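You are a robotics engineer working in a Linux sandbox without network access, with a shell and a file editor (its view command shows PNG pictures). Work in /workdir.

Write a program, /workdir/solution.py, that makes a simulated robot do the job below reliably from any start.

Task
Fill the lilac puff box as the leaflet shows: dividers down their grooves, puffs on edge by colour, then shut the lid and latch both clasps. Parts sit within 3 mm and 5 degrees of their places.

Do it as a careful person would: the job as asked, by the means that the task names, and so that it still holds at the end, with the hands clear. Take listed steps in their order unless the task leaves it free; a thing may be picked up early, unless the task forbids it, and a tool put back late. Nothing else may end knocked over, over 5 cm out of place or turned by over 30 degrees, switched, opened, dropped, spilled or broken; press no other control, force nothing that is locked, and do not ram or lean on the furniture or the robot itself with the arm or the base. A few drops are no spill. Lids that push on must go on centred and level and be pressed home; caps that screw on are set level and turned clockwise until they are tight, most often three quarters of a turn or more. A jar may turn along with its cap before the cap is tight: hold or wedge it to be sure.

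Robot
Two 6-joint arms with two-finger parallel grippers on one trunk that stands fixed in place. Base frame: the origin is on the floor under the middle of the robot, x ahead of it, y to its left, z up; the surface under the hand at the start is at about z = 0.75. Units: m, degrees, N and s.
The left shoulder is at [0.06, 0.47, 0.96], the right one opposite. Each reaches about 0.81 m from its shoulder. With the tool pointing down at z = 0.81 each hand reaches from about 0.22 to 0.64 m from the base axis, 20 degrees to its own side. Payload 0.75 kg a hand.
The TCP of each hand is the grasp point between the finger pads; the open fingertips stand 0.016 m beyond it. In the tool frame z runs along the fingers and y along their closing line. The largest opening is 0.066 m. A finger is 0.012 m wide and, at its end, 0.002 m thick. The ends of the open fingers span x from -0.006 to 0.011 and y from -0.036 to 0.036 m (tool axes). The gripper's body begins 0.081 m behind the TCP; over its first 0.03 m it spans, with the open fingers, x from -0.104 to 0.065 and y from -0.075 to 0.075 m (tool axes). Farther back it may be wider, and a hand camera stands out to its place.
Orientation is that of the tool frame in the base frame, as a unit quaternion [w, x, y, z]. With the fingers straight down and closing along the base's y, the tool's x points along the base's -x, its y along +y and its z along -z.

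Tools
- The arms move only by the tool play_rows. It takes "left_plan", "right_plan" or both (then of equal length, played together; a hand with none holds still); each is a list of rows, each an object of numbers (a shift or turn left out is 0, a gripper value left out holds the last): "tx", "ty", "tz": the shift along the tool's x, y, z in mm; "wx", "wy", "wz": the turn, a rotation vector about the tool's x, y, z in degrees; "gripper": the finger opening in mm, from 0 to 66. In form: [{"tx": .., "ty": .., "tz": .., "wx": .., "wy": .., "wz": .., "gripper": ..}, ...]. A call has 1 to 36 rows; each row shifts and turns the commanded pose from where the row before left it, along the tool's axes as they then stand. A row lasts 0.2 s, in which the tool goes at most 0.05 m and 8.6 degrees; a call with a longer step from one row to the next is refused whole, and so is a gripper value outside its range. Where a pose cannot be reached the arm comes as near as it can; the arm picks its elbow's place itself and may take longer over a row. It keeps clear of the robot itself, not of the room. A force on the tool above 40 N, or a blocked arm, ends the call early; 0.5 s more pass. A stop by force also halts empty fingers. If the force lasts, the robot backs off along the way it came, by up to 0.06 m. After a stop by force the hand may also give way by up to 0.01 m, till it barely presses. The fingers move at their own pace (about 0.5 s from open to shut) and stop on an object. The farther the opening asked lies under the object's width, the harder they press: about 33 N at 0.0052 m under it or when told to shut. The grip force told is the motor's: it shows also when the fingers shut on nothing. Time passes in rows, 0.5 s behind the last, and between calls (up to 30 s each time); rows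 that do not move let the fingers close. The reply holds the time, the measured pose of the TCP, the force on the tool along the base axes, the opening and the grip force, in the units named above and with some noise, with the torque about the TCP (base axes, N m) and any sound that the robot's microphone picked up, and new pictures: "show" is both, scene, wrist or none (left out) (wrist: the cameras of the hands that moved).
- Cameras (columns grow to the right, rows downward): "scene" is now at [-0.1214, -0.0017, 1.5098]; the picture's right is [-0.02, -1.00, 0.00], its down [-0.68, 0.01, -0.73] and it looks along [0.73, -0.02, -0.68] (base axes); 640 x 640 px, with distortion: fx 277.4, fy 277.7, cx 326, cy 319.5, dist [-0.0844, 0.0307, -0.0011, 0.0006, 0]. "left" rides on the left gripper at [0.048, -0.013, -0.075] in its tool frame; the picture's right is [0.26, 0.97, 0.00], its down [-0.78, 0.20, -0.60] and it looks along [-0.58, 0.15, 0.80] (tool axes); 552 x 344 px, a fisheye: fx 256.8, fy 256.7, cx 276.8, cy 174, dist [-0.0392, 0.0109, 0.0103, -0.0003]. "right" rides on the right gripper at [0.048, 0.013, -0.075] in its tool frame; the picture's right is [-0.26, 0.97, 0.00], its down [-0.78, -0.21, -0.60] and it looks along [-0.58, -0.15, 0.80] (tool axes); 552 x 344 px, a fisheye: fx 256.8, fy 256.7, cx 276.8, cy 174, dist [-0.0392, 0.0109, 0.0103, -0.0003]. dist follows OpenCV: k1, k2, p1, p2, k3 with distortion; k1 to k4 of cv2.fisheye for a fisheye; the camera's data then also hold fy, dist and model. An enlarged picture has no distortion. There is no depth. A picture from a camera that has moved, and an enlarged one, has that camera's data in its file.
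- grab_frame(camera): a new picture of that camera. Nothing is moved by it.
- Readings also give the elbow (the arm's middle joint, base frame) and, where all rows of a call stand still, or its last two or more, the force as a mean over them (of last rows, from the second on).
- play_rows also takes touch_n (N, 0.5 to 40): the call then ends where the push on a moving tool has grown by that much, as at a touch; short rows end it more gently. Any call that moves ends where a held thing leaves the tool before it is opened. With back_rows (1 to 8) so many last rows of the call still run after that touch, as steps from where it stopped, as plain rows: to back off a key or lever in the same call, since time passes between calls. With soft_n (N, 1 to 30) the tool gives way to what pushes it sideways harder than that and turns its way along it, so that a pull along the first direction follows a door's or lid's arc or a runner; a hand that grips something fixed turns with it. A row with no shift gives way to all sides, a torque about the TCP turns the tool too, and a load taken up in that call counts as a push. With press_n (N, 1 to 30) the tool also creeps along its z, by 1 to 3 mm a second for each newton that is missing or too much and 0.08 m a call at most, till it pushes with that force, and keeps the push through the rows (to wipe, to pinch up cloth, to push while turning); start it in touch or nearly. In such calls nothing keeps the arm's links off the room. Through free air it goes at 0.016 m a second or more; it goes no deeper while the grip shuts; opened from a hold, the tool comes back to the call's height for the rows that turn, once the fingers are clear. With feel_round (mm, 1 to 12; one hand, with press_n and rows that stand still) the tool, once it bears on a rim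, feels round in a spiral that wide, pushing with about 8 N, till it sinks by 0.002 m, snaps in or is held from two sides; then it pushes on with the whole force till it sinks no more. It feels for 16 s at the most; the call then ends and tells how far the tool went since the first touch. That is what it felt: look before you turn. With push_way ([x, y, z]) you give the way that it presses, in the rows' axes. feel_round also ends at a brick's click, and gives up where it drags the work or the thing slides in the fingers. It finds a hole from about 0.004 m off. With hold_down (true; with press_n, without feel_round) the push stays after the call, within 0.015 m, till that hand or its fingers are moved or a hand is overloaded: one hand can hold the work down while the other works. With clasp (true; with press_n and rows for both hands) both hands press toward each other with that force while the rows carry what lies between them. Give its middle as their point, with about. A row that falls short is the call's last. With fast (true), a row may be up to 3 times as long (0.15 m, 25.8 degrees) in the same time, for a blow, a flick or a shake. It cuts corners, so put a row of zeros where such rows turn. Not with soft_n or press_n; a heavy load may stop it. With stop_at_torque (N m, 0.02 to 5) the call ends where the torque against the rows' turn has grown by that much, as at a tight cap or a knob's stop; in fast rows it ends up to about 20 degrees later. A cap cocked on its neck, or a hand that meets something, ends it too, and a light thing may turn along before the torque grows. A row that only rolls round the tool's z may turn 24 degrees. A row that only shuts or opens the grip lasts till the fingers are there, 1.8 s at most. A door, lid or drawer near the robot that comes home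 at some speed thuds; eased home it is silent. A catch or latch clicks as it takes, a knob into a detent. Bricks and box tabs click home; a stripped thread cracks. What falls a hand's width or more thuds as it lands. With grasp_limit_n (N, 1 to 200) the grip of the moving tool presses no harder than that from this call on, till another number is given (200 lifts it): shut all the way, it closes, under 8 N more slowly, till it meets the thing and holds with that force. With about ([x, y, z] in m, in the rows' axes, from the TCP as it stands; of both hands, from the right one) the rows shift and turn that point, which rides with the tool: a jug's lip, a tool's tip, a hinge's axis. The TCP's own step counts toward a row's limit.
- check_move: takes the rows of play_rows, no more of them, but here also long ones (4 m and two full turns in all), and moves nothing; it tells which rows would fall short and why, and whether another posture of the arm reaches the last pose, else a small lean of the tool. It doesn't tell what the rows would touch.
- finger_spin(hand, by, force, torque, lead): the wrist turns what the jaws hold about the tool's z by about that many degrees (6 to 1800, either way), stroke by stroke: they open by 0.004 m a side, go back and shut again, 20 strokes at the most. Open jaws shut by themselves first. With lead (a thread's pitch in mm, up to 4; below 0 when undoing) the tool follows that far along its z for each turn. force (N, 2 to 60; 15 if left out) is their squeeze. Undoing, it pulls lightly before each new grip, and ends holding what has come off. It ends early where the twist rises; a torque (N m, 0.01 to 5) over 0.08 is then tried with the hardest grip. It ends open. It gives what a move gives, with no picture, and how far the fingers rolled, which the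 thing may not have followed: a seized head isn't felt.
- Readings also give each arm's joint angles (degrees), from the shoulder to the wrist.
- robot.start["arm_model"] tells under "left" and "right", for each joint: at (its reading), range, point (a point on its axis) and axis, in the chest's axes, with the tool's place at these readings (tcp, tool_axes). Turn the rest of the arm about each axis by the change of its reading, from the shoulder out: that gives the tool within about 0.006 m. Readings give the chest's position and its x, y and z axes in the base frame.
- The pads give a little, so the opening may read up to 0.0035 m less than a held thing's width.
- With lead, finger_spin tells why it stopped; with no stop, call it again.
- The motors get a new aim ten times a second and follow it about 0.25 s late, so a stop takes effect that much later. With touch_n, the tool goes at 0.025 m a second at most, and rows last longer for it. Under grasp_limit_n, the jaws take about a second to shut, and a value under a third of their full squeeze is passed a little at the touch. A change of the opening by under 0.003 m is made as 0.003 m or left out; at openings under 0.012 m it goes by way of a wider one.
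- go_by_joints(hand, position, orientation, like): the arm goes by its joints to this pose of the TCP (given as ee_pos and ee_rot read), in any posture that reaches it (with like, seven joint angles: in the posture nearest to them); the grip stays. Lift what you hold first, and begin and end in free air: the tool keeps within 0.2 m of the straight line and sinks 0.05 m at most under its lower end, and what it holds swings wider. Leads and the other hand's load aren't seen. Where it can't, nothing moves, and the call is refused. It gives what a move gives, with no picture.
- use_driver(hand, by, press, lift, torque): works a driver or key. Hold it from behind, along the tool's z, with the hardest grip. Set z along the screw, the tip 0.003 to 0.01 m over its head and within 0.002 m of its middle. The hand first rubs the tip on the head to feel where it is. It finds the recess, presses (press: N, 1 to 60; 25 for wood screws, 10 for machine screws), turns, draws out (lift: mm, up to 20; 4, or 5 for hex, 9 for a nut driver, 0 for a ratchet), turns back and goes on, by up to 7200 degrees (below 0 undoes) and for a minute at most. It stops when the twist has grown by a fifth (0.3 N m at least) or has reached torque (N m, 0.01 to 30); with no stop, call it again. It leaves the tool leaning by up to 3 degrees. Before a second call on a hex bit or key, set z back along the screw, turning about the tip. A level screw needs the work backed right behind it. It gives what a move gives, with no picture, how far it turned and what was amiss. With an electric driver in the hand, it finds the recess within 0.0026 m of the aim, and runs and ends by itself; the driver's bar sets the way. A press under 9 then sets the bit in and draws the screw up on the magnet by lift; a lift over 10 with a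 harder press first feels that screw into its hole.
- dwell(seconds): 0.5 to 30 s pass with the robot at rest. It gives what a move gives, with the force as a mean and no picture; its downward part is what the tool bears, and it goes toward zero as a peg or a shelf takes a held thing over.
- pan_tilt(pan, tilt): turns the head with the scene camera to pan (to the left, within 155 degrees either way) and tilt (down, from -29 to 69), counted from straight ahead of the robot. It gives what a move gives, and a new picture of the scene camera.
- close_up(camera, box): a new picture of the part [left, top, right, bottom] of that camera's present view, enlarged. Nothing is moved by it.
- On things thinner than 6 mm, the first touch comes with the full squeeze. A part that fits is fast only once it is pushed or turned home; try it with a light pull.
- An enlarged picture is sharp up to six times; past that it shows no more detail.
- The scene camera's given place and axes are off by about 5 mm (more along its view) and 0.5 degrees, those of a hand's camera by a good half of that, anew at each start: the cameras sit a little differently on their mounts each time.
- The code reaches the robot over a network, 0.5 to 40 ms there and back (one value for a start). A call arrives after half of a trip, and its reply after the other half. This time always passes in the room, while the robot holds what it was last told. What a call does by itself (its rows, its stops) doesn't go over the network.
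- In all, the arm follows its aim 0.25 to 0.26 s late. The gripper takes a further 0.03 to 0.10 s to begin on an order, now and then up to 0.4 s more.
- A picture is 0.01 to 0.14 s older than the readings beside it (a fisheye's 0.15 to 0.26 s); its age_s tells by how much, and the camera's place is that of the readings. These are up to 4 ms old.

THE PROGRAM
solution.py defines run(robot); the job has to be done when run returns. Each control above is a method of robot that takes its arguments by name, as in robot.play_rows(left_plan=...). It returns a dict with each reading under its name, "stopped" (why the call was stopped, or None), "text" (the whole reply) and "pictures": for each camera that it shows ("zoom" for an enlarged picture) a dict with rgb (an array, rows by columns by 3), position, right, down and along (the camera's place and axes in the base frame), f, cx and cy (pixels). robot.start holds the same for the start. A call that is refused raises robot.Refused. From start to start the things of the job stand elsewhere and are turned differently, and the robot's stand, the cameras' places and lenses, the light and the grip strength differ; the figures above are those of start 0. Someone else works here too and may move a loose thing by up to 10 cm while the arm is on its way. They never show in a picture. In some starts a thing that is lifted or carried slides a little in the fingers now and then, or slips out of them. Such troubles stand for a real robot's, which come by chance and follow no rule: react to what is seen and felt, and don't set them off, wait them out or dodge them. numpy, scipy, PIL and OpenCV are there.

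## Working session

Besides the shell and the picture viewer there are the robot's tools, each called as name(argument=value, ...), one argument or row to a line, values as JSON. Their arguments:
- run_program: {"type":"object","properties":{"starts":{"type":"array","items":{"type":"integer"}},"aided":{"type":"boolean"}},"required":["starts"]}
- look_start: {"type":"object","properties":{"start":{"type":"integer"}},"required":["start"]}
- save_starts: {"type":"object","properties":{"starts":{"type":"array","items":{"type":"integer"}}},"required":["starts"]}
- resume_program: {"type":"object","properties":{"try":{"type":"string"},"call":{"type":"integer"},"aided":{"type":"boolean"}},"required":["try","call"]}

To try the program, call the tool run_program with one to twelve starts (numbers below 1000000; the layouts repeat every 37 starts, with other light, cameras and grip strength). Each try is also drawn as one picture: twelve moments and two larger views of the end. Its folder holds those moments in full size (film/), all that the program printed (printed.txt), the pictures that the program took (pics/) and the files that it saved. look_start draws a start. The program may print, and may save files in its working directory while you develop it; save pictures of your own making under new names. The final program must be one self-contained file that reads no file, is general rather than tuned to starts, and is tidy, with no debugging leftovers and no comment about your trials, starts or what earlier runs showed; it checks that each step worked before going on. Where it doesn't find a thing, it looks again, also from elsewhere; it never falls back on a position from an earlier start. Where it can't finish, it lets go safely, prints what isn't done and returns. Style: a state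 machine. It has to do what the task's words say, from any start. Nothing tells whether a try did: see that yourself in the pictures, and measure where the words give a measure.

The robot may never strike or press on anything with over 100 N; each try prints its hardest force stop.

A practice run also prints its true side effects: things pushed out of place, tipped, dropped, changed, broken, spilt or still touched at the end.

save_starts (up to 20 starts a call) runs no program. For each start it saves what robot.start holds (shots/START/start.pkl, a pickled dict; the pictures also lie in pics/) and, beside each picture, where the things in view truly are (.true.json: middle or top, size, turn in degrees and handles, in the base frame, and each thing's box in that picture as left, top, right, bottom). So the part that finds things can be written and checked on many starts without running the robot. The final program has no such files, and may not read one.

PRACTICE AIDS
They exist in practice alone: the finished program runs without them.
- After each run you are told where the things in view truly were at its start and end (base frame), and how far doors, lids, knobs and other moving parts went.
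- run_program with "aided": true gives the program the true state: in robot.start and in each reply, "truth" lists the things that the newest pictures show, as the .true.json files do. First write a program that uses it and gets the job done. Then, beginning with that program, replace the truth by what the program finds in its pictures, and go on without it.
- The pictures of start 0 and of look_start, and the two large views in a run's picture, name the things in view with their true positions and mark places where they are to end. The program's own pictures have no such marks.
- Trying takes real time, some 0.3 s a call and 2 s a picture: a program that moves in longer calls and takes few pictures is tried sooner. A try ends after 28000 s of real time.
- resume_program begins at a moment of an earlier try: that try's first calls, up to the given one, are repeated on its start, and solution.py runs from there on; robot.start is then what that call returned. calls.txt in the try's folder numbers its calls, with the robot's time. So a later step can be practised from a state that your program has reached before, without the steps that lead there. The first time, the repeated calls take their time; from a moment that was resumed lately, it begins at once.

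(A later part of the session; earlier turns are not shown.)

```bash
cd /workdir && sed -n 450,890p src/job.py
```

```text
        self.goal, puff.placer, puff.tilt = k, placer.name, later
        puff.drift = (0.0001 if direct else 0.0006, -0.0004 * SIDE[placer.name])
        return self.carry_puff

    def carry_puff(self):
        """A puff goes in only where nothing can be in its way."""
        arm, partner = self.arm, self.box.puffs.get(self.goal ^ 1, np.eye(4))
        if arm.by_rim:
            return self.hand_over
        if not all(stray.laid for stray in self.strays):
            return self.lay_aside
        if self.doubts:
            return self.check_puffs
        if partner[1, 3] * (-1) ** self.goal > 0.0025 or partner[1, 1] < np.cos(np.radians(7)):
            return self.lay_aside
        return self.seat_puff if arm.part.placer == arm.name else self.hand_over

    def meeting(self, giver, taker):
        """The tool pose in which a puff is offered, and in that tool's frame the puff as the other hand will hold it."""
        side, tilt = SIDE[taker.name], giver.part.tilt
        if not giver.by_rim:
            place = flat_pose(0.3, 0.06 * side, 0.98, 35 * side)
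            offer = pinch(place @ turn('y', -MEETING_TILTS[0]), 0)
            return offer, pose((inv(offer) @ place @ turn('y', tilt - MEETING_TILTS[1]))[:3, :3], giver.held[:3, 3])
        ways = []
        for u in RANDOM.uniform(-1, 1, (12000, 8)):
            held = giver.held @ turn('y', 20 * u[0] + 180 * (u[1] > 0)) @ turn('z', 180 * (u[2] > 0))
            take = hand_at(flat_pose(0.36 + 0.06 * u[3], 0.1 * u[4], 1.0, 90 * u[5]) @ turn('x', 80 * u[6]), 60 * u[7])
            offer = take @ inv(pinch(held, tilt))
            giving, taking = offer[:3, 2], take[:3, 2]
            if giving[1] * side > 0.3 and giving[2] < 0.1 and taking @ (0, side, 1) < -0.7 and giving @ taking < 0.1:
                strain = giver.strain(offer, offer @ shift(z=-0.05)) + taker.strain(take, take @ shift(z=-0.1))
                rolls = sum(abs(inverse(arm.name, T)[5]) for arm, T in ((giver, offer), (taker, take)))
                ways.append((1000 * strain + rolls + 12 * max(giving @ taking, -0.5) + taking @ offer[:3, 0], offer, held))
        if not ways:
            raise Stuck('the hands find no way to meet')
        return min(ways, key=lambda way: way[0])[1:]

    def hand_over(self):
        giver, taker, puff = self.arm, self.other(self.arm), self.arm.part
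        side = SIDE[taker.name]
        giver.rise(CRUISE)
        giver.inspect(giver.picture())
        offer, held = self.meeting(giver, taker)
        taker.rise(CRUISE)
        taker.grip(0.03)
        taker.travel(shift(0.3, 0.25 * side, 1.04) @ DOWN)
        giver.travel(offer)
        P, spin = giver.tool @ giver.held, inv(giver.held) @ held

        def short(distance):
            return pinch(P @ spin, puff.tilt) @ shift(z=-distance)

        taker.travel(short(0.1), short(0.05))
        for distance, wide in ((0.015, OFFERED_ANYHOW if giver.by_rim else OFFERED), (0.0, None)):
            P = taker.spot(puff, [P], taker.picture(), LOOSE, wide)
            if P is None:
                raise Trouble('the offered puff does not show')
            taker.glide(short(distance))
        taker.settle(short(0.0), 0.0015)
        if not taker.take(puff, P @ spin):
            raise Trouble('the fingers shut on no puff in the hand-over')
        self.arm = taker
        giver.release(0.066 if giver.by_rim else 0.03)
        giver.travel(giver.tool @ shift(z=-0.05), shift(0.3, -0.4 * side, 1.0) @ DOWN)
        taker.inspect(taker.picture())
        return self.carry_puff

    def seat_puff(self):
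        arm, puff = self.use(self.arm), self.arm.part

        def above(height):
            return self.place(self.goal) @ shift(z=height) @ inv(arm.held)

        view = self.approach(self.box, lambda: above(0.075))
        if arm.trust < 1 or (inv(arm.held) @ TIP)[2, 3] < 0.008:
            return self.lay_aside
        ribbon = puff.ribbon(view, inv(arm.mount) @ arm.held)
        log('    ribbon', ribbon)
        if ribbon is not None:
            arm.held = arm.held @ turn('y', off_flat(ribbon))
            if arm.strain(above(0.06)) > 0.009:
                arm.held = arm.held @ turn('y', FACET)
        arm.glide(above(0.06), step=0.02)
        arm.glide(above(0.03))
        return self.drop_puff

    def drop_puff(self):
        """Lets go with the fingertips level with the dividers' tops."""
        arm, k, drift = self.arm, self.goal, self.arm.part.drift

        def goal():
            tips = apply(inv(arm.held) @ TIP, [(-0.005, 0, 0), (0.005, 0, 0)])[:, 2].min()
            drop = np.clip(RIM_HEIGHT - 0.002 - SEAT_HEIGHT - tips, 0.003, 0.013)
            return self.place(k) @ shift(-drift[0], -drift[1], drop) @ inv(arm.held)

        self.look(self.box, needed=False)
        arm.glide(goal())
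        for _ in range(4):
            if arm.short_of(goal()) > 0.008:
                break
            arm.settle(goal(), 0.0008)
            arm.ease(STILL)
            self.look(self.box, needed=False)
            if arm.off_by(goal()) < 0.0011:
                break
        if np.linalg.norm((arm.tool @ arm.held - goal() @ arm.held)[:3, 3]) > 0.005:
            self.doubt_puffs(self.place(k), 0.02)
            return self.lay_aside
        log('AT', arm.name, k, fmt(inv(self.place(k)) @ arm.tool @ arm.held))
        self.box.puffs[k] = np.eye(4)
        self.doubts.add(k)
        arm.release(0.017)
        arm.rise(0.09)
        arm.wait(1.5)
        self.measure_puffs(k, self.look(self.box))
        return self.choose

    def check_puffs(self):
        """Looks at puffs that may have moved; a hand that holds another one keeps it out of the view."""
        k = min(self.doubts)
        arm, tilt = easiest(self.arms, self.place(k))
        beside = shift(y=0.035 * SIDE[arm.name] * bool(self.use(arm).part))
        if not arm.part:
            arm.grip(0.03)
        self.measure_puffs(k, self.approach(self.box, lambda: hand_at(raised(self.place(k) @ beside, CRUISE), tilt)))
        return self.choose

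    def measure_puffs(self, k, view):
        """Notes how the puffs of a compartment stand to their places; one that isn't there has strayed."""
        puffs = self.box.puffs
        for j in {k, k ^ 1} & set(puffs):
            puff, guesses = Puff(PLACES[j][0]), [puffs.pop(j)] + [shift(x) for x in (-0.011, 0.011, -0.02, 0.02)]
            seen = self.arm.spot(puff, [self.place(j) @ guess for guess in guesses], view, SEATED)
            self.doubts.discard(j)
            if seen is None:
                self.strays.append(Strayed(puff, self.place(j) @ guesses[0], 'does not show in its place'))
            else:
                off = inv(self.place(j)) @ seen
                puffs[j] = shift(SIGHT_SLOPE * off[2, 3], 0, -off[2, 3]) @ off
            log('SEEN', self.arm.name, j, seen is not None and fmt(puffs[j]))

    def misplaced(self):
        """The puffs to set again; with each time that one was, it may come nearer to the leaflet's limit."""
        return [k for k, T in self.box.puffs.items() if T[1, 1] < np.cos(np.radians(3.8))
                or np.linalg.norm(T[:2, 3]) > min(PUFF_TOLERANCE + 0.0002 * self.attempts['setting puff %d' % k], 0.0027)]

    def lift_misplaced(self):
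        """Takes a puff again by its faces; it stands on a flat now, and so it will come down as it is held."""
        box, k = self.box, self.misplaced()[0]
        self.spend('setting puff %d' % k, 10)
        arm, tilt = easiest([self.placer(k)], self.place(k))
        puff, P, side = Puff(PLACES[k][0]), box.puffs[k], (-1) ** k
        top = P[1, 3] + PUFF_GRIP * P[1, 2]
        log('CORRECT', k, fmt(P))

        def above(height, room):
            """The grip, kept off the divider by some room."""
            return self.place(k) @ pinch(shift(P[0, 3], side * min(side * top, -room), height), tilt)

        self.use(arm).grip(0.0175)
        if (arm.tool @ TIP)[2, 3] > TABLE + 0.1 or apart(arm.tool @ TIP, self.place(k)) > 0.03:
            self.approach(box, lambda: above(0.07, 0))
        arm.glide(above(0.014, 0.0003))
        self.look(box, needed=False)
        arm.settle(above(0.014, 0.0003), 0.0008)
        self.doubt_puffs(self.place(k), 0.02)
        arm.glide(above(0.009, 0.0003), above(0.001, 0.0015), step=0.003)
        arm.settle(above(0.001, 0.0015), 0.0015, 2)
        log('    down', fmt(inv(self.place(k)) @ arm.tool @ TIP @ DOWN))
        del box.puffs[k]
        self.doubts.discard(k)
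        blocked = (inv(self.place(k)) @ arm.tool @ TIP)[2, 3] > PUFF_GRIP + 0.004
        if blocked or not arm.take(puff, self.place(k) @ shift(P[0, 3]), LONE_PUFF):
            self.attempts['no room for puff %d' % k] += 1
            arm.grip(0.0175)
            raise Strayed(puff, self.place(k) @ P, 'leaves the fingers no room')
        self.goal, puff.placer, puff.tilt, puff.drift = k, arm.name, tilt, (0, 0)
        arm.glide(shift(z=0.012) @ arm.tool)
        return self.drop_puff

    # ------------------------------------------------------------ states: parts that have strayed

    def lay_aside(self):
        """Puts a puff down, to be taken afresh when its turn comes."""
        puff = self.arm.part
        self.strays.append(Strayed(Puff(puff.colour), self.put_back(self.use(self.arm)), 'was laid aside', laid=True))
        return self.choose

    def view_of(self, place, half):
        """A picture of a place, by which the arm also takes its bearings from the nearest thing."""
        thing = min((self.box, self.rack, self.tray), key=lambda thing: apart(thing.pose, place))
        view = self.arm.picture_of(place, half)
        if thing.name in self.arm.offsets:
            self.arm.locate(thing, view)
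        return view

    def peer(self, place, height):
        """Takes the hand's camera as nearly straight above a place as the arm allows."""
        arm = self.arm
        inward = unit((shoulder(arm.name) - place[:3, 3]) * [1, 1, 0])
        ways = []
        for yaw, tilt, short in product(range(-180, 180, 20), (-20, -5, 10), np.arange(0, 0.2, 0.015)):
            R = hand_at(turn('z', yaw), tilt)[:3, :3]
            T = pose(R, raised(place, height)[:3, 3] + short * inward - R @ arm.mount[:3, 3])
            ways.append((1000 * arm.strain(T) + 100 * short + inverse(arm.name, T)[5] ** 2, T))
        arm.travel(min(ways, key=lambda way: way[0])[1])

    def patches(self, part, view, camera, place):
        """Where a part's colour shows in a picture, nearest to a place first; known puffs don't count."""
        for colour, P in self.known_puffs():
            if colour == part.colour:
                part.blank(view, inv(camera) @ P)
        return sorted(part.patches(view, camera), key=lambda T: apart(T, place))

    def sight(self, stray, half, wide):
        """Updates the place of a stray from a picture, sought anywhere in it or only nearby; tells whether it showed."""
        arm, part = self.arm, stray.part
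        view, camera = self.view_of(stray.place, half), arm.tool @ arm.mount
        guesses = [sighted(camera[:3, 3], patch @ stance, floor + part.height(stance))
                   for patch in self.patches(part, view, camera, stray.place)[:3]
                   for stance in part.stances for floor in (0.003, 0.02, 0.05)]
        seen = arm.spot(part, guesses if wide is ANYHOW else [stray.place], view, FALLEN, wide)
        if seen is not None:
            resting = self.box.floor(seen[:3, 3]) + part.height(seen)
            stray.place = seen if seen[2, 3] - TABLE > resting + 0.006 else sighted(camera[:3, 3], seen, resting)
        log('    stray', seen is not None and fmt(inv(self.box.pose) @ stray.place), seen is not None and self.box.pose[:3, :3].T @ seen[:3, 1])
        return seen is not None

    def find_stray(self):
        """Looks down on where a part was last known, from high up and then from nearer."""
        stray = self.strays[0]
        part = stray.part = Puff(stray.part.colour)
        self.spend('fetching back a ' + part.name, 14)
        for height, half in ((0.29, 0.9), (0.23, 0.6)):
            arm = self.use(min(self.arms, key=lambda arm: apart(pose(p=shoulder(arm.name)), stray.place)))
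            arm.rise(CRUISE)
            arm.grip(0.066)
            self.peer(stray.place, height)
            if not self.sight(stray, half, ANYHOW):
                return self.scan_table
        k = min(self.free_places(part.colour), key=lambda k: apart(self.place(k), stray.place))
        off = inv(self.place(k)) @ stray.place
        near = np.all(np.abs(off[:3, 3] - (0, -0.003 * (-1) ** k, 0)) < (0.022, 0.006, 0.006))
        if near and abs(off[1, 1]) > 0.98 and not self.attempts['no room for puff %d' % k]:
            self.box.puffs[k] = shift(*off[:2, 3])
            self.doubts.add(k)
            self.strays.pop(0)
            return self.choose
        return self.pick_stray

    def scan_table(self):
        """Seeks a stray's colour with the head camera, first where there was none at the start."""
        stray, before = self.strays[0], self.first_scene
        view = self.head_picture(self.spend('seeking a ' + stray.part.name, 7) - 1)
        stray.laid = False
        stray.searched.append(stray.place)
        spent = stray.searched + [P for colour, P in self.known_puffs() if colour == stray.part.colour]
        fresh = [T for T in self.patches(stray.part, view, view.T, stray.searched[0]) if all(apart(T, P) > 0.025 for P in spent)]
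        fresh.sort(key=lambda T: apart(T, self.tray.pose) > 0.13 and bool(sample(stray.part.colouring(before), before.project([[T[:3, 3]]])) > 0.5))
        log('    scan', [fmt(T) for T in fresh])
        stray.place = fresh[0] if fresh else shift(*RANDOM.normal(size=2) * 0.05) @ stray.searched[0]
        self.strays.append(self.strays.pop(0))
        return self.choose

    def room(self, points, place):
        """How far points near a place are from the table and from all that is on it; foam gives a little."""
        gaps = [points[..., 2] - TABLE] + [thing.gap(apply(inv(thing.pose), points), (inv(thing.pose) @ place)[:3, 3])
                                           for thing in (self.box, self.rack, self.tray) if apart(thing.pose, place) < 0.3]
        gaps += [Puff.gap(apply(inv(P), points)) + 0.0015 for _, P in self.known_puffs() if apart(P, place) < 0.09]
        return np.min(gaps, 0)

    def best_grip(self, arm, part, place, like=None):
        """The opening and the tool's poses that take a part with the most room round the fingers, if possible like another pose."""
        def lack(gaps):
            return np.maximum(2.5 - 1000 * gaps.min(1), 0) ** 2

        def ranked(kind, u):
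            u = u[:, kind(place, u)[2][:, 2, 2] < -0.65]
            openings, entries, goals, poor = kind(place, u)
            coming, there = hand_points(entries, openings), hand_points(goals, openings)
            cost = poor[:, 0] + 8 * (1 + goals[:, 2, 2]) + 0.7 * lack(part.gap(apply(inv(place), coming)))
            cost += lack(np.minimum(self.room(coming, place), self.room(there, place)))
            if like is not None:
                cost += 3 * (3 - np.sum(goals[:, :3, :3] * like[:3, :3], (1, 2)))
            ways = [(cost[n] + 1000 * arm.strain(goals[n], goals[n] @ shift(z=-0.09)) + 0.4 * inverse(arm.name, goals[n])[5] ** 2,
                     u[:, n], openings[n, 0], entries[n], goals[n]) for n in np.argsort(cost)[:400]]
            return sorted(ways, key=lambda way: way[0])[:15]

        best = []
        for kind in (part.by_faces, part.by_rim):
            ways = ranked(kind, RANDOM.uniform(-1, 1, (7, 3000, 1)))
            for spread in (0.25, 0.1) * bool(ways):
                u = np.repeat(np.stack([way[1] for way in ways], 1), 40, 1)
                ways = ranked(kind, np.clip(u + spread * RANDOM.normal(size=u.shape) * RANDOM.random((1, u.shape[1], 1)), -1, 1))
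            best += ways[:1]
        best = min(best, key=lambda way: way[0])
        log('    grip %.1f %.1f' % (best[0], 1000 * best[2]), fmt(inv(self.box.pose) @ best[4] @ TIP @ DOWN), 'entry', 1000 * (inv(best[4]) @ best[3])[:3, 3])
        return best[2:]

    def pick_stray(self):
        """Plans a grip, looks again from just before it, and plans anew if that shows the part otherwise."""
        stray, arm, goal = self.strays[0], self.arm, None
        puff, k = stray.part, self.free_places(stray.part.colour)[0]
        for _ in range(3):
            planned = stray.place
            opening, entry, goal = self.best_grip(arm, puff, planned, goal)
            high = entry @ shift(z=-0.08)
            arm.rise(CRUISE)
            arm.grip(opening)
            arm.travel(raised(high, max(CRUISE + 0.016, high[2, 3] - TABLE)))
            arm.glide(high, entry @ shift(z=-0.03), step=0.02)
            self.sight(stray, 0.8, NEARLY)
            if np.linalg.norm((stray.place - planned)[:3, 3]) < 0.003 and abs(stray.place[:3, 1] @ planned[:3, 1]) > 0.99:
                break
        entry, goal = (pose(p=(stray.place - planned)[:3, 3]) @ T for T in (entry, goal))
        arm.settle(entry @ shift(z=-0.03), 0.0015, 2)
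        self.doubt_puffs(stray.place, 0.05)
        arm.glide(entry, goal, step=0.006)
        arm.settle(goal, 0.001, 2)
        log('    reached', fmt(inv(goal) @ arm.tool))
        self.goal, puff.placer, puff.drift = k, self.placer(k).name, (0.0003, 0)
        puff.tilt = easiest([self.placer(k)], self.place(k))[1]
        upright = pose((arm.tool @ DOWN @ turn('y', puff.tilt))[:3, :3], stray.place[:3, 3])
        taken = arm.take_by_rim(puff, stray.place) if opening > WIDE else arm.take(puff, upright, LONE_PUFF)
        log('    width', arm.width)
        stray.laid = False
        if taken:
            self.strays.pop(0)
        else:
            arm.grip(opening)
        arm.glide(arm.tool @ shift(z=-0.06))
        if taken and arm.by_rim:
            arm.rise(CRUISE)
            seen = arm.spot(puff, [arm.tool @ arm.held @ turn('x', a) for a in (0, -20, 20, -40, 40)], arm.picture(), FALLEN)
            arm.held = arm.held if seen is None else inv(arm.tool) @ seen
        return self.choose

    # ------------------------------------------------------------ states: lid and clasps

    def lid_sweep(self, arm, tilt, first, last):
        """Tool poses that go down beside the open lid's end, under it, and with it over its top."""
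        side = SIDE[arm.name]
        angles = np.array([165, 150, 130, 110, 90, 75, 60, 45, 30])
        clear = np.interp(angles, (30, 60, 130), (0.01, 0.014, 0.018))
        points = [(0.12, 0.165, 0.12), (0.12, 0.16, 0.06), (0.12, 0.155, 0.03), (0.12, 0.117, 0.03)]
        points += [apply(lid_pose(a), (-0.017, 0.117, 0.0692 + c)) for a, c in zip(angles, clear)]
        headings = np.interp([180] * 4 + list(angles), (60, 150), (last, first))
        return [hand_at(self.box.pose @ flat_pose(x, side * y, z, side * h), tilt) for (x, y, z), h in zip(points, headings)]

    def shut_lid(self):
        """Lifts the lid by its end with the shut fingers and carries it over its top."""
        box = self.box
        self.spend('shutting the lid', 4)

        def cost(way):
            arm, tilt, first, last = way
            unusual = (58 - tilt) / 2 + ((first + 62) / 12) ** 2 + ((last + 80) / 15) ** 2 + 3 * (arm is self.right)
            return unusual + 1000 * arm.strain(*self.lid_sweep(*way))

        way = min(product(self.arms, (58, 52), range(-94, -37, 8), (-70, -80, -92, -102)), key=cost)
        log('LID', way[0].name, way[1:], cost(way))
        arm, end = self.use(way[0]), shift(0.03, 0.09 * SIDE[way[0].name], CRUISE)
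        arm.grip(0.0, grasp_limit_n=200)
        self.approach(box, lambda: hand_at(box.pose @ end, easiest([arm], box.pose @ end)[1]))
        arm.travel(*self.lid_sweep(*way)[:2])
        self.look(box, needed=False)
        for T in self.lid_sweep(*way)[2:]:
            arm.glide(T)
        box.lid = 0
        arm.rise(0.16)
        return self.latch

    def latch(self):
        """The near fingertip swings the clasp in and stays above its lip, where a squeeze can't jam."""
        box = self.box
        k = min(set(range(len(CLASPS))) - box.latched)
        attempt = self.spend('latching clasp %d' % k, 5)
        arm, lean = latching(self.arms, box.pose, k)[1:]
        log('LATCH', k, arm.name, lean, latching(self.arms, box.pose, k)[0])

        def at(x, z):
            return straddle(box.pose, k, arm, lean, x, z)

        def front():
            arm.travel(at(-0.069, 0.116))
            view = arm.picture()
            if not arm.locate(box, view, wide=True):
                raise Trouble('the shut box does not show')
            return box.clasp_front(view, arm.tool @ arm.mount, CLASPS[k])

        self.use(arm).rise(0.13)
        arm.head_for(box)
        arm.grip(STRADDLE, grasp_limit_n=200)
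        out = front()
        log('    front', out)
        if out is None:
            box.lid = 180.0
            raise Trouble('no clasp shows at the front of the box')
        arm.glide(at(-0.067, 0.076), step=0.02)
        self.look(box, needed=False)
        arm.settle(at(-0.067, 0.076), 0.0015, 2)
        arm.glide(at(-0.066, 0.064), at(-0.061, 0.054), step=0.003)
        clicked = self.squeeze_clasp(arm, min(21 + 3 * attempt, 30))
        arm.grip(0.066, grasp_limit_n=200)
        arm.rise(0.095)
        out = front()
        log('    front', out)
        if out is not None and out < (0.065 if clicked else 0.064):
            box.latched.add(k)
        return self.choose

    def squeeze_clasp(self, arm, press):
        """Holds the lid down with the far finger and squeezes until the clasp clicks; tells whether it did."""
        way = unit(unit((shoulder(arm.name) - arm.tool[:3, 3]) * [1, 1, 0]) * 0.25 + self.box.pose[:3, 0] * 0.1 - [0, 0, 1])
        tips = apply(arm.tool @ TIP, [(0, s * STRADDLE / 2, 0) for s in (-1, 1)])
        pivot = pose(self.box.pose[:3, :3], tips[tips[:, 2].argmax()])
        roll = row_of(inv(arm.tool) @ pivot @ turn('y', -1.1) @ inv(pivot) @ arm.tool)
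        opening, arm.clicks = STRADDLE, 0
        with suppress(Trouble):
            arm.send([STILL] * 10, press_n=press, push_way=list(way @ arm.tool[:3, :3]))
            while not arm.clicks and opening > max(arm.width - 0.011, 0.044):
                opening -= 0.003
                arm.send([dict(roll, gripper=1000 * opening), STILL])
        with suppress(Trouble):
            for limit in (8, 2):
                arm.send([STILL] * 3, grasp_limit_n=limit)
            height = arm.tool[2, 3]
            for _ in range(5):
                arm.send([row_of(pose(p=-0.003 * way @ arm.tool[:3, :3]))] * 4)
                if arm.tool[2, 3] > height + 0.003:
                    break
        arm.lose_track()
        return arm.clicks > 0


def run(robot):
    Job(robot).run()
```

```bash
cd /workdir && cat src/log.py src/p8.py; cat rec.sh; cat lib.py; cat t52.py
```

```text
# ======== dev logging layer
import pickle,traceback
np.set_printoptions(precision=2,suppress=True,linewidth=200)
LOG=[];LAST={}
def fmt(T): v=to_vec(T);return '%s %s'%((v[:3]*1000).round(1),np.degrees(v[3:]).round(1))
_print=print
def print(*a):
    LAST['lines']=LAST.get('lines',0)+1
    if LAST['lines']==20000: raise SystemError('too many lines')
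    s=' '.join(map(str,a));open('out.txt','a').write(s+'\n')
    if s.startswith(('Trouble','Giving','Not done','Done','EXC','ROOM','DROP')): _print(s)
log=print
_fi=Fit.__init__
def _fit(self,*a,**k): _fi(self,*a,**k);LAST['fit']=self;LAST.get('fits',[]).append(self)
Fit.__init__=_fit
def _entry(a,v):
    if not hasattr(v,'no'):
        v.no=len(LOG);v.im=np.clip(v.rgb[:,:,::-1]*(190/v.white.max()),0,255).astype(np.uint8).copy()
        LOG.append(dict(arm=a.name,state=LAST.get('state'),jpg=cv2.imencode('.jpg',v.rgb,[1,97,cv2.IMWRITE_JPEG_SAMPLING_FACTOR,cv2.IMWRITE_JPEG_SAMPLING_FACTOR_444])[1],cast=v.cast,f=v.f,c=v.c,tool=a.tool,mount=a.mount,q=a.q,base=a.base,offset=a.offset,width=a.width,part=a.part and a.part.name,held0=a.held,poses={t.name:t.pose for t in LAST['things']},dividers=set(LAST['things'][0].dividers),lid=LAST['things'][0].lid))
    return LOG[v.no]
def _mark(v,col):
    f=LAST['fit']
    for p,k in zip(v.pixels(apply(f.T,f.found[:,:3])),f.met):
        if abs(p).max()<3000: cv2.circle(v.im,(int(p[0]*16),int(p[1]*16)),14,col if k else (0,0,255),-1,cv2.LINE_AA,4)
    cv2.imwrite('d%03d.jpg'%v.no,v.im)
_loc=Arm.locate
def _locate(a,th,v,**k):
    e=_entry(a,v);ok=_loc(a,th,v,**k);f=LAST['fit'];e.update(T=f.T,thing=th.name,pose=th.pose,tool1=a.tool,ok=ok);_mark(v,(0,160,0))
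    print('  %d'%v.no,a.name[0],th.name,'ok' if ok else 'NO',k or '','s %.2f n %d'%(f.share,f.count),'moved',(f.x[6:]*[1000,1000,57]).round(1),'tip',fmt(inv(th.pose)@a.tool@TIP@DOWN));return ok
Arm.locate=_locate
_ins=Arm.inspect
def _inspect(a,v):
    e=_entry(a,v);h=a.held;_ins(a,v);ok=a.trust==1;f=LAST['fit'];e['held']=a.held;_mark(v,(255,100,0))
    print('  %d    held'%v.no,'ok' if ok else 'NO %.2f'%a.trust,'s %.2f n %d'%(f.share,f.count),'by',fmt(inv(h)@a.held),'at',fmt(inv(LAST['things'][0].pose)@a.tool@a.held));return ok
Arm.inspect=_inspect
_sp=Arm.spot
def _spot(a,part,guesses,v,*r,**k):
    e=_entry(a,v);LAST['fits']=[];T=_sp(a,part,guesses,v,*r,**k);fits=LAST.pop('fits')
    if not fits: print('  %d    spot'%v.no,'no guess');cv2.imwrite('d%03d.jpg'%v.no,v.im);return T
    f=LAST['fit']=max(fits,key=lambda f:f.share*(f.count>=15));e.setdefault('spots',[]).append((part.name,guesses[0],T));_mark(v,(255,0,255))
    print('  %d    spot'%v.no,part.name,'s %.2f n %d'%(f.share,f.count),T is not None and fmt(inv(guesses[0])@T));return T
Arm.spot=_spot
def _snap(job):
    d={k:v for k,v in job.__dict__.items() if k not in('robot','arms','left','right','arm','scene','first_scene')}
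    d['armstate']={a.name:{k:v for k,v in a.__dict__.items() if k not in('robot','reply','lens')} for a in job.arms};d['armname']=getattr(job,'arm',job.left).name
    return d
def _plain(o):
    if isinstance(o,np.ndarray): return ('nd',o.round(6).tolist())
    if isinstance(o,(np.floating,np.integer,np.bool_)): return o.item()
    if isinstance(o,Counter): return ('counter',dict(o))
    if isinstance(o,dict): return {k:_plain(v) for k,v in o.items()}
    if isinstance(o,list): return [_plain(v) for v in o]
    if isinstance(o,(Box,Rack,Tray,Puff,Divider,Strayed)): return ('obj',type(o).__name__,{k:_plain(v) for k,v in o.__dict__.items() if k not in('rim','lid_rim','ribs')})
    return o
def _unplain(o):
    if isinstance(o,tuple) and o and o[0]=='nd': return np.array(o[1])
    if isinstance(o,tuple) and o and o[0]=='counter': return Counter(o[1])
    if isinstance(o,tuple) and o and o[0]=='obj':
        c=globals()[o[1]];x=c() if c in(Box,Rack,Tray) else c.__new__(c);x.__dict__.update(_unplain(o[2]));return x
    if isinstance(o,dict): return {k:_unplain(v) for k,v in o.items()}
    if isinstance(o,list): return [_unplain(v) for v in o]
    return o
class _Count:
    def __init__(s,r,n): s.r=r;s.n=n;s.Refused=r.Refused;s.start=r.start;s.clock=0
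    def __getattr__(s,k):
        f=getattr(s.r,k)
        def g(**kw):
            s.n+=1;r=f(**kw);s.clock=r.get('clock',s.clock)
            if r.get('truth'): LAST['truth']=r['truth']
            if r.get('heard'): print('  heard',r['heard'])
            if r.get('stopped'): print('  stopped',r['stopped'])
            return r
        return g
def _wrap(name):
    f=getattr(Job,name)
    def g(job):
        LAST['state']=name;r=job.robot;LAST['n']=LAST.get('n',0)+1
        if LAST['n']>700: raise SystemError('too many states')
        if name!='choose': print('STATE',name,'call',r.n,'t %.0f'%r.clock,'goal',job.goal)
        if name in('shut_lid','latch','finish'): trace(r,name)
        open('states.txt','a').write(repr((r.n,name,_plain(_snap(job))))+'\n')
        return f(job)
    setattr(Job,name,g)
for _n in 'regroup make_room check_divider check_puffs begin survey choose finish fetch_divider seat_divider fetch_puff hand_over seat_puff drop_puff lift_misplaced shut_lid latch find_stray scan_table pick_stray lay_aside'.split():
    if hasattr(Job,_n): _wrap(_n)
_fot=find_on_table
def find_on_table(v,t,o):
    T=_fot(v,t,o);cv2.imwrite('s%03d.jpg'%len(LOG),np.clip(v.rgb[:,:,::-1]*(190/v.white.max()),0,255).astype(np.uint8));print('  survey',t.name,T is not None and fmt(T));return T
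def _score(robot):
    t=robot.grab_frame(camera='scene')['truth'];t=t['things'] if isinstance(t,dict) else t
    d=np.array([x['centre'] for x in t if x['name']=='divider']);b=[x for x in t if 'box' in x['name']][0]
    B=flat_pose(*b['centre'][:2],0.781,b['yaw']+90)@shift(0.0021)
    if len(d)==5 and abs(apply(inv(B),d)[:,0]).max()<0.003:
        e=apply(inv(B),d);e=e[np.argsort(-e[:,1])];print('TRUE mean of dividers',e.mean(0)*1000);B=B@flat_pose(e[:,0].mean()/3,e[:,1].mean()/2,0,-np.degrees(np.polyfit(e[:,1],e[:,0],1)[0]))
    o=[]
    for x in t:
        p=apply(inv(B),x['centre'])
        if x['name']=='divider': k=np.argmin(abs(p[1]-np.array(GROOVES)));e=p-[0,GROOVES[k],0];n='D%d'%k
        elif 'cushion' in x['name']: k=min((i for i in range(12) if PLACES[i][0] in x['name']),key=lambda i:abs(p[1]-PLACES[i][1]));e=p-[0,PLACES[k][1],0];n='P%d'%k
        else: continue
        o.append((np.linalg.norm(e)*1000,n,e*1000,(x['yaw']-yaw_of(B)+45)%90-45,x['tilt']))
    for r in sorted(o,key=lambda r:(r[1][0],int(r[1][1:]))): print('TRUE',r[1],r[2].round(1),'%.0f'%r[3],r[4])
    print('Done score: n %d worst'%len(o),' '.join('%s %.1f'%(r[1],r[0]) for r in sorted(o,key=lambda r:-r[0])[:3]),'yaw %.0f'%max(abs(r[3]) for r in o))
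def trace(robot,tag=''):
    if 'truth' not in LAST and 'truth' not in robot.start: return
    t=robot.grab_frame(camera='scene')['truth'];t=t['things'] if isinstance(t,dict) else t
    d=np.array([x['centre'] for x in t if x['name']=='divider']);b=[x for x in t if 'box' in x['name']]
    if not b: return print('TRACE',tag,'box hidden')
    b=b[0];B=flat_pose(*b['centre'][:2],0.781,b['yaw']+90)@shift(0.0021)
    P=np.array([x['centre'] for x in t if 'cushion' in x['name']]);o=''
    e=apply(inv(B),d) if len(d) else []
    if len(e)>2 and abs(e[:,0]).max()<0.005:
        B=B@flat_pose(0,0,0,-np.degrees(np.polyfit(e[:,1],e[:,0],1)[0]));P=apply(inv(B),P);P=P[np.argsort(-P[:,1])]
        o='div %.1f puffs %s mean %.1f'%(1000*e[:,0].mean(),' '.join('%.0f'%x for x in 1000*P[:,0]),1000*P[:,0].mean())
    print('TRACE',tag,'box',(np.array(b['centre'])*1000).round(),'%.1f'%yaw_of(B),'tilt',b['tilt'],o)
def tips(arm,tag=''):
    T=inv(LAST['things'][0].pose)@arm.tool;w=arm.width/2
    t=apply(T,[(0.0038,w,0.0164),(0.0038,-w,0.0164)]);t=t[np.argsort(t[:,0])]
    print('   ',tag,'near',(t[0]*1000).round(1),'far',(t[1]*1000).round(1),'al %.1f'%np.degrees(np.arctan2(t[1,2]-t[0,2],t[1,0]-t[0,0])),'w %.1f'%(arm.width*1000),arm.reply[arm.name+'_gripper_force'],'F',(LAST['things'][0].pose[:3,:3].T@arm.force).round(1))
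_send=Arm.send
def _sendlog(a,rows,**k):
    try: _send(a,rows,**k)
    finally:
        if LAST.get('state')=='latch' and (a.tool@TIP)[2,3]<TABLE+0.09: tips(a,str(rows[0].get('gripper','P' if 'press_n' in k else ''))[:4])
        if LAST.get('state')=='latch' and (a.tool@TIP)[2,3]<TABLE+0.075:
            open('press.txt','a').write(repr((a.name,rows,{x:(list(map(float,y)) if x=='push_way' else y) for x,y in k.items()},a.q.tolist(),a.force.tolist(),a.reply[a.name+'_ft_torque']))+'\n')
            if globals().get('TRACE'): trace(a.robot)
Arm.send=_sendlog
def run(robot):
    R=globals().get('RESUME');robot=_Count(robot,R[0] if R else 0)
    if R: robot.start=dict(robot.dwell(seconds=0.5),pictures={n:robot.grab_frame(camera=n)['pictures'][n] for n in SIDE})
    job=Job(robot)
    if R:
        d=_unplain(R[2])
        for a in job.arms:
            q,w=a.q,a.width;a.__dict__.update(d['armstate'][a.name]);a.q,a.width=q,w
            if a.cast is not None: a.cast=np.float32(a.cast)
        job.arm=getattr(job,d.pop('armname'));d.pop('armstate');job.__dict__.update(d);job.begin=getattr(job,R[1])
    LAST['things']=(job.box,job.rack,job.tray)
    try:
        if 'probe' in globals(): probe(job)
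        else: job.run()
    except Exception: print('EXC',traceback.format_exc())
    finally:
        if 'truth' in robot.start or 'truth' in LAST: _score(robot)
        print('END t %.0f'%robot.clock,'box',job.box.pose is not None and fmt(job.box.pose));pickle.dump(LOG,open('log.pkl','wb'))

# dev: the fingers open by themselves now and then
def truth_now(robot):
    t=robot.grab_frame(camera='scene').get('truth',[]);return t['things'] if isinstance(t,dict) else t
def tell(robot,name,tag):
    B=LAST['things'][0].pose
    c=[x for x in truth_now(robot) if (x['name']=='divider' if name=='divider' else 'cushion' in x['name'] and name.split()[0] in x['name'])]
    print('   ',tag,name,[(tuple((apply(inv(B),x['centre'])*1000).round().astype(int).tolist()),round(x['yaw']-yaw_of(B)),x['tilt']) for x in c])
_send2=Arm.send
def _sendslip(a,rows,**k):
    if 'rng' not in LAST: LAST['rng']=np.random.default_rng(int(abs(a.robot.start['right_ee_pos'][0])*1e4)+SEED);LAST['drops']=0
    rng=LAST['rng']
    if a.part is not None and isinstance(a.part,DROP_KINDS) and LAST['state'] in DROP_STATES:
        if not hasattr(a.part,'fuse'): a.part.fuse=int(rng.integers(2,FUSE)) if rng.random()<DROP_P and LAST['drops']<MAX_DROPS else 10**6
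        moving=[i for i,r in enumerate(rows) if 'wx' in r]
        if len(rows)>3 and a.part.fuse<len(moving) and not k and not any('gripper' in r for r in rows) and not (LAST['state']=='hand_over' and all(x.part for x in LAST['job'].arms)):
            n=min(moving[a.part.fuse],32);a.part.fuse=10**6;LAST['drops']+=1
            rows=[dict(r) for r in (rows+[STILL]*3)[:n+3]];rows[n]['gripper']=min(66,1000*a.width+16);name=a.part.name
            a.robot.play_rows(**{a.name+'_plan':rows});a.robot.play_rows(**{a.name+'_plan':[{'gripper':0},STILL,STILL]})
            a.wait(1.0);a.lose_track();print('DROP',name,'in',LAST['state'],a.name,'at',fmt(inv(LAST['things'][0].pose)@a.tool@a.held));tell(a.robot,name,'lies')
            a.check_hold();return
        a.part.fuse-=min(len(moving),a.part.fuse)
    _send2(a,rows,**k)
Arm.send=_sendslip
_ji=Job.__init__
def _init(j,r): _ji(j,r);LAST['job']=j
Job.__init__=_init
_ps=Job.pick_stray
def _pick(j):
    name=j.strays[0].part.name;tell(j.robot,name,'before');r=_ps(j);tell(j.robot,name,'after');return r
Job.pick_stray=_pick
SEED=1;DROP_KINDS=(Puff,);DROP_P=0.4;FUSE=20;MAX_DROPS=4;DROP_STATES=('seat_puff',)
#!/bin/bash
# recovery digest of a run
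grep -n "DROP\|lies\|Trouble\|stray \|grip \|before\|after\|reached\|width\|scan\|Giving\|STATE \(hand_over\|lay_aside\|lift_mis\)\|heard thud\|EXC" runs/$1/out.txt | awk -v a=${2:-0} -v b=${3:-99999} -F: '$1>=a && $1<=b' | cut -c1-${4:-150}
from dev import *
for f in('geo','track','things','arm','job'):exec(open(f'/workdir/src/{f}.py').read())
from mont import mont
np.set_printoptions(precision=2)
def logview(e,cast=None):
    rgb=e['rgb'] if 'rgb' in e else cv2.imdecode(e['jpg'],1)
    return View(dict(rgb=rgb,right=[1,0,0],down=[0,1,0],along=[0,0,1],position=[0,0,0],f=e['f'][0],cx=e['c'][0],cy=e['c'][1]),e.get('cast',cast))
def fmt(T): v=to_vec(T);return '%s %s'%((v[:3]*1000).round(1),np.degrees(v[3:]).round(1))
def fake(e):
    a=Arm.__new__(Arm);a.name=e['arm'];a.q=e['q'];a.base=e.get('base',np.eye(4));a.offset=e['offset'];a.mount=e['mount'];a.cast=e.get('cast');a.width=e['width'];a.offsets={'box':0,'rack':0,'tray':0};a.held=e.get('held0');a.part=None;return a
def log(r): return pickle.load(open(glob.glob(f'/workdir/runs/{r.rstrip("/") if r.endswith("/") else r+"*"}/log.pkl')[0],'rb'))
def zoom(v,P,r=40,s=5,lines=(),gain=None):
    u=v.pixels(P);x0,y0=int(u[0])-r,int(u[1])-r
    im=np.clip(v.rgb[:,:,::-1]*(gain or 200/v.white.max()),0,255).astype(np.uint8)
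    M=np.float32([[s,0,-x0*s+(s-1)/2],[0,s,-y0*s+(s-1)/2]]);o=cv2.warpAffine(im,M,(2*r*s,2*r*s),flags=cv2.INTER_CUBIC)
    for L,c in lines:
        for p in v.pixels(L):
            q=M@[*p,1]
            if abs(q).max()<3000: cv2.circle(o,(int(q[0]*16),int(q[1]*16)),18,c,-1,cv2.LINE_AA,4)
    return o
def scatter(x,y,cols,title='',size=(520,400)):
    im=np.full((size[1],size[0],3),255,np.uint8);x0,x1,y0,y1=x.min(),x.max(),y.min(),y.max()
    X=lambda v:int(40+(v-x0)/(x1-x0)*(size[0]-50));Y=lambda v:int(size[1]-20-(v-y0)/(y1-y0)*(size[1]-40))
    for lo,hi,ax in((x0,x1,0),(y0,y1,1)):
        st=min(s for s in(.001,.002,.005,.01,.02,.05,.1,.2,.5,1,2,5,10,20,50) if (hi-lo)/s<9)
        for v in np.arange(np.ceil(lo/st)*st,hi,st):
            cv2.line(im,*(((X(v),0),(X(v),size[1]-15)) if ax==0 else((35,Y(v)),(size[0],Y(v)))),(220,220,220));cv2.putText(im,'%g'%round(v,3),(X(v)-12,size[1]-3) if ax==0 else(0,Y(v)),0,0.38,(0,0,0))
    for a,b,c in zip(x,y,cols): cv2.circle(im,(X(a),Y(b)),2,c,-1)
    cv2.putText(im,title,(50,12),0,0.5,(0,0,0));return im
from lib import *
import sys
cases=[('038_start12/',173),('038_start12/',193),('038_start12/',215),('038_start26/',65),('038_start26/',77),('038_start3/',120)]
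def behind_fingers(points, eye, opening):
    p = points[:, None] + np.linspace(0, 0.04, 21)[:, None] * unit(eye - points)[:, None]
    h, out = TIP[2, 3] - p[..., 2], np.abs(p[..., 1]) - opening / 2
    return np.any((h > -0.002) & (out > -0.0015) & (out < 0.459 * h + 0.004) & (p[..., 0] > -0.003 - 0.354 * h) & (p[..., 0] < 0.011 + 0.189 * h),1)
class P2(Puff):
    hid=None
    def clear(s,pts,eye):
        if s.hid is None: return np.ones(len(pts),bool)
        return ~behind_fingers(apply(s.hid[0],pts),apply(s.hid[0],eye),s.hid[1])
    def patch(s,eye):
        o=puff_outline(eye,84);return patch_of(o[s.clear(o[:,:3],eye)],0.0015)
    def edges(s,view,T,reach):
        r=Puff.edges(s,view,T,reach);return r[s.clear(r[:,:3],np.linalg.inv(T)[:3,3])]
ims=[]
for run,n in cases:
    L=log(run);g=L[n];last=L[n+4] if n==65 else L[n+3];truth=L[n+3]['tool']@last['held']
    print(run,n,'giver held',fmt(g['held']),'w %.1f'%(1e3*g['width']))
    for k in(1,2):
        e=L[n+k];a=fake(e);name,guess,T0=e['spots'][0];v=logview(e)
        err=lambda T:'None' if T is None else str((1e3*(inv(a.tool)@T-inv(a.tool)@truth)[:3,3]).round(1))
        o='   prior %s old %s'%(err(guess),err(T0))
        for hid in(0,1):
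          p=P2(name.split()[0]);p.narrow=(g['width']+0.002)/0.054
          if hid: p.hid=(g['held']@form(p,np.zeros(7)),g['width'])
          T=a.spot(p,[guess if k==1 else last_T[hid]],v,LOOSE,OFFERED_ANYHOW if k==1 else None);o+=' | '+err(T)
          if k==1: last_T=(last_T if hid else [])+[T if T is not None else guess]
        print(o)
        if T is not None:
            C=inv(a.tool@a.mount)@T@form(p,np.zeros(7));eye=np.linalg.inv(C)[:3,3];ol=puff_outline(eye)[:,:3];c=p.clear(ol,eye)
            ims.append(cv2.resize(zoom(v,C[:3,3],r=50 if k==1 else 75,s=4,lines=[(apply(C,ol[c]),(0,255,0))]+([(apply(C,ol[~c]),(0,0,255))] if (~c).any() else [])),(330,330)))
while len(ims)%4: ims.append(0*ims[0])
cv2.imwrite('v/a.png',np.vstack([np.hstack(ims[i:i+4]) for i in range(0,len(ims),4)]))
```

```bash
cd /workdir && ls runs/038_start26 | head -20; ls runs/038_start26/film; sed -n 312,335p runs/038_start26/calls.txt | cut -c1-400; cat t53.py
```

```text
calls.txt
d000.jpg
d001.jpg
d002.jpg
d003.jpg
d004.jpg
d005.jpg
d006.jpg
d007.jpg
d008.jpg
d009.jpg
d010.jpg
d011.jpg
d012.jpg
d013.jpg
d014.jpg
d015.jpg
d016.jpg
d017.jpg
d018.jpg
00_0s.png
01_46s.png
02_118s.png
03_188s.png
04_348s.png
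05_484s.png
06_629s.png
07_761s.png
08_958s.png
09_1136s.png
10_1343s.png
11_1352s.png
312 484.4 s play_rows
313 486.5 s play_rows
314 492.7 s play_rows
315 495.6 s play_rows
316 495.6 s close_up
317 497.6 s play_rows
318 497.6 s close_up
319 499.2 s play_rows
320 505.0 s play_rows
321 510.7 s play_rows
322 512.4 s play_rows
323 513.5 s dwell
324 514.5 s dwell
325 515.5 s dwell
326 518.5 s play_rows
327 519.6 s play_rows
328 520.7 s dwell
329 521.7 s dwell
330 522.7 s dwell
331 523.8 s dwell
332 524.8 s dwell
333 527.5 s play_rows
334 528.5 s dwell
335 529.5 s dwell
from t44 import *
from scipy.spatial import cKDTree
def cloud(T,w):
    b=np.array([(x,y,z) for x in np.linspace(-0.104,0.065,9) for y in np.linspace(-0.075,0.075,9) for z in(-0.081,-0.111,-0.15)])
    b=b[(abs(b[:,1])<0.03)|(abs(b[:,0])<0.04)]
    return np.vstack([hand_points(T[None],[w])[0],apply(T,b)])
def dist(Ta,wa,Tb,wb): return 1000*cKDTree(cloud(Ta,wa)).query(cloud(Tb,wb))[0].min()
job=mk(0)
for g in job.arms:
  t=job.other(g);side=SIDE[t.name]
  for off in((0,0),(-0.019,0.019),(0.01,0.01)):
   for tilt in(4,8,30):
    p=Puff('pink');p.tilt=tilt;g.part=p;g.by_rim=False;g.held=inv(pinch(np.eye(4),10))@shift(off[0],0,off[1])
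    offer,held=job.meeting(g,t);take=pinch(offer@held,tilt)
    back=offer@shift(z=-0.05);rest=shift(0.3,-0.4*side,1.0)@DOWN
    def prof(poses):
        qs=[inverse(g.name,T) for T in poses];return [round(dist(forward(g.name,a+(b-a)*s),0.03,take,0.009)) for a,b in zip(qs,qs[1:]) for s in np.linspace(0,0.5,6)]
    via=shift(y=-0.12*side)@back
    print(g.name,off,tilt,'at %.0f'%dist(offer,0.03,take,0.009),prof([back,rest]),'via',prof([back,via,rest]),'strain %.0f'%(1000*g.strain(via)),np.degrees(inverse(g.name,via)).round())
```

```bash
cd /workdir && grep -n "call 30[0-9]\|call 31[0-9]\|call 32[0-9]" runs/038_start26/out.txt | head; awk 'NR>=215 && NR<=300' runs/038_start26/out.txt | cut -c1-220
```

```text
197:STATE hand_over call 310 t 481 goal 1
204:STATE regroup call 323 t 514 goal 1
205:STATE survey call 326 t 518 goal 1
208:STATE regroup call 328 t 521 goal 1
Trouble: the left arm was stopped: stopped in row 10 (left hand): the force on the tool passed its limit at 40 N (the readings are from after the stop) (hand on the other arm); the commanded pose is now the measured one
STATE regroup call 338 t 534 goal 1
  stopped stopped in row 9 (left hand): the force on the tool passed its limit at 40 N (the readings are from after the stop) (hand on the other arm); the commanded pose is now the measured one
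Trouble: the left arm was stopped: stopped in row 9 (left hand): the force on the tool passed its limit at 40 N (the readings are from after the stop) (hand on the other arm); the commanded pose is now the measured one
STATE regroup call 342 t 540 goal 1
  stopped stopped in row 9 (left hand): the force on the tool passed its limit at 42 N (the readings are from after the stop) (hand on the other arm); the commanded pose is now the measured one
Trouble: the left arm was stopped: stopped in row 9 (left hand): the force on the tool passed its limit at 42 N (the readings are from after the stop) (hand on the other arm); the commanded pose is now the measured one
STATE regroup call 346 t 545 goal 1
  stopped stopped in row 9 (left hand): the force on the tool passed its limit at 45 N (the readings are from after the stop) (hand on the other arm); the commanded pose is now the measured one
Trouble: the left arm was stopped: stopped in row 9 (left hand): the force on the tool passed its limit at 45 N (the readings are from after the stop) (hand on the other arm); the commanded pose is now the measured one
STATE regroup call 350 t 550 goal 1
  stopped stopped in row 9 (left hand): the force on the tool passed its limit at 46 N (the readings are from after the stop) (hand on the other arm); the commanded pose is now the measured one
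Trouble: the left arm was stopped: stopped in row 9 (left hand): the force on the tool passed its limit at 46 N (the readings are from after the stop) (hand on the other arm); the commanded pose is now the measured one
STATE regroup call 354 t 556 goal 1
STATE survey call 359 t 565 goal 1
  survey tray [ 382.3 -337.2  750. ] [ 0.   0.  20.6]
  survey box [353.2 -27.2 750. ] [ 0.   0.  14.3]
  survey rack [437.5 299.2 750. ] [0.  0.  1.6]
STATE find_stray call 363 t 579 goal 1
  72 l box ok  s 0.97 n 114 moved [-3.3 -0.4  0.2] tip [-116.    58.1  188.9] [  3.6   3.7 -96.7]
  72    spot brown puff s 0.75 n 58 [-0.7 -2.2 -1.9] [ 36.8  -3.8 -88.2]
    stray [-153.8   37.    25.2] [  37.4   -9.4 -103.9] [ 0.84 -0.35  0.42]
  73 r box NO  s 0.16 n 5 moved [ 0.3 -0.  -0.2] tip [-135.    39.9  127.1] [-11.2  17.8  63.2]
  73    spot brown puff s 0.70 n 53 [3.5 2.  1.9] [ 34.8  -3.4 -90.4]
    stray [-153.7   47.6   31.9] [  35.5   -8.7 -106.3] [ 0.84 -0.37  0.39]
    before brown puff [((8, 116, 30), -1, 90), ((-148, 42, 26), 31, 64)]
STATE pick_stray call 371 t 599 goal 1
    grip 5.2 59.8 [-154.7   48.4   27.9] [  9.1  24.2 -20.7] entry [ 0.   -0.03 -7.01]
  74 r box NO  s 0.10 n 2 moved [ 3.7  0.  -0. ] tip [-142.4   40.8   60.7] [  9.2  24.  -21. ]
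  74    spot brown puff s 0.72 n 53 [-1.9  2.5 -2.7] [ 0.9  0.  -0.7]
    stray [-150.3   49.    25.4] [  36.2   -9.3 -106.9] [ 0.83 -0.39  0.4 ]
    grip 5.1 64.5 [-152.2   50.1   21.9] [  9.7  23.3 -21.3] entry [ 0.    0.   -7.07]
  75 r box NO  s 0.05 n 1 moved [ 3.5 -0.  -0.1] tip [-138.8   42.1   55.7] [  9.7  23.2 -21.4]
  75    spot brown puff s 0.72 n 53 [-1.9  2.7  4.5] [-0.2 -0.   0.1]
    stray [-150.3   48.9   25.4] [  36.1   -9.2 -106.8] [ 0.83 -0.38  0.4 ]
    reached [ 0.   0.8 -0.3] [ 0.2  0.1 -0.1]
    width 0.0437
  76    spot brown puff s 0.75 n 55 [-0.3  1.7 -0.7] [-0.6 -0.  -0.4]
    after brown puff [((8, 116, 30), -1, 90), ((-126, 30, 127), 30, 64)]
STATE hand_over call 388 t 629 goal 1
  77    held ok s 0.78 n 57 by [-0.1 -0.5  0.8] [-0.   0.   0.4] at [-127.6   35.9  126.5] [134.2  88.3  25.3]
  78    spot brown puff s 0.85 n 66 [-12.    1.5 -21.4] [-0.3 -0.   0.7]
  79    spot brown puff s 0.67 n 51 [5.  0.2 7.7] [ 0.2 -0.   0.8]
  80    held ok s 0.71 n 53 by [-5.  -0.3  5.9] [-0.5  0.   0.4] at [  4.3  90.4 245.7] [-70.4  44.6 -24.7]
STATE hand_over call 401 t 651 goal 1
  81    held ok s 0.80 n 60 by [-0.1  1.1 -0.8] [ 1.7 -0.   1.6] at [  3.5  90.3 244.5] [-68.   45.1 -23.9]
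  82    spot brown puff s 0.81 n 62 [0.3 3.6 5.7] [ 0.5  0.  -3.9]
  83    spot brown puff s 0.82 n 62 [ 0.5  1.1 -0.4] [-0.2 -0.  -0.2]
  84    held ok s 0.75 n 57 by [ 0.2 -0.6 -0.2] [-1.8 -0.  -0.2] at [-58.1  -2.1 224.6] [ 19.3  33.6 -49.2]
STATE seat_puff call 414 t 678 goal 1
  85 r box ok  s 0.92 n 95 moved [ 2.   1.4 -0.3] tip [ -4.6 100.7 121.9] [  1.3 -11.9   0.3]
  85    held ok s 0.78 n 59 by [ 0.4  0.2 -0.2] [ 0.3 -0.   0.1] at [ -6.2 100.6 104.9] [-0.1  0.5  0.4]
    ribbon -33.64420664648625
DROP brown puff in seat_puff right at [ -1.  100.3  89.2] [-0.2  0.2  0.1]
    lies brown puff [((6, 114, 30), -1, 90), ((0, 98, 31), -181, 90)]
Trouble: the brown puff has left the fingers
STATE regroup call 420 t 685 goal 1
STATE find_stray call 423 t 688 goal 1
  86 l box ok  s 0.91 n 160 moved [-0.9 -5.4  0.1] tip [ 18.1  75.  189.9] [  3.7   4.4 -76.8]
  86    spot brown puff s 0.92 n 60 [-1.9 -1.  -3.3] [ 0.4  0.  17. ]
    stray [ -4.9 101.2  31. ] [ 0.4 -0.   0.8] [-0.01  1.    0.01]
  87 l box ok  s 0.91 n 75 moved [ 1.1 -1.2  0. ] tip [ 12.8  94.3 124.1] [ 12.6  16.8 -75.3]
  87    spot brown puff s 0.89 n 57 [-1.5 -0.9  2. ] [ -44.5   -6.5 -157.2]
    stray [ -5.2 100.8  31. ] [ -48.7   -0.2 -172.4] [ 0.01 -1.   -0.  ]
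STATE check_puffs call 431 t 702 goal 1
  88 l box ok  s 0.90 n 92 moved [-0.5  3.8 -0. ] tip [  0.3 116.4 123.9] [ 0.7 -3.9 -0. ]
  88    spot brown puff s 0.95 n 73 [ 0.6 -0.4 -0.1] [0.5 0.  0.3]
SEEN left 0 [ 0.6 -0.8  0. ] [ 0.6 -0.   0.2]
  88    spot brown puff s 0.82 n 64 [-0.1  0.1  0. ] [0.7 0.  1. ]
SEEN left 1 [-4.3  0.5  0. ] [0.7 0.  1. ]
STATE lift_misplaced call 434 t 708 goal 1
CORRECT 1 [-4.3  0.5  0. ] [0.7 0.  1. ]
  89 r box ok  s 0.76 n 99 moved [ 2.4  3.4 -0.1] tip [ -7.3  98.4 117. ] [ -0.1 -12.2   0.1]
  90 r box ok  s 0.68 n 38 moved [ 1.4 -0.6  0.1] tip [-5.3 99.5 62.8] [ -0.3 -12.4   0. ]
    down [-4.   1.6 20.3] [  0.3 -12.2  -0. ]
STATE drop_puff call 448 t 732 goal 1
  91 r box ok  s 0.80 n 33 moved [-0.  -0.3  0. ] tip [ -6.  100.7  60.6] [  0.  -12.2  -0.3]
  91    held ok s 0.70 n 53 by [ 0.1 -0.8 -1.5] [-1. -0. -1.] at [ -6.  100.   39.4] [-1.   0.1 -1.3]
  92 r box ok  s 0.81 n 29 moved [-0.5 -0.4 -0.1] tip [ -1.3 100.3  56.6] [  0.8 -12.    1.1]
  92    held ok s 0.72 n 55 by [-0.1  0.   0.1] [0.1 0.  0.1] at [-1.4 99.8 35.5] [-0.2  0.2  0.2]
AT right 1 [-0.4 -0.7  4.5] [-0.2  0.2  0.2]
  93 r box ok  s 0.74 n 66 moved [-0.3  0.9  0.1] tip [-2.  99.1 91. ] [  0.9 -11.6   1. ]
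  93    spot brown puff s 0.94 n 72 [-0.  -0.1 -0.4] [-0.1 -0.  -0.1]
SEEN right 0 [ 0.3 -0.9  0. ] [0.5 0.  0.1]
  93    spot brown puff s 0.81 n 62 [-1.3 -0.3 -0.3] [-0.1  0.   0.8]
SEEN right 1 [-1.5 -0.3  0. ] [-0.1  0.   0.8]
```

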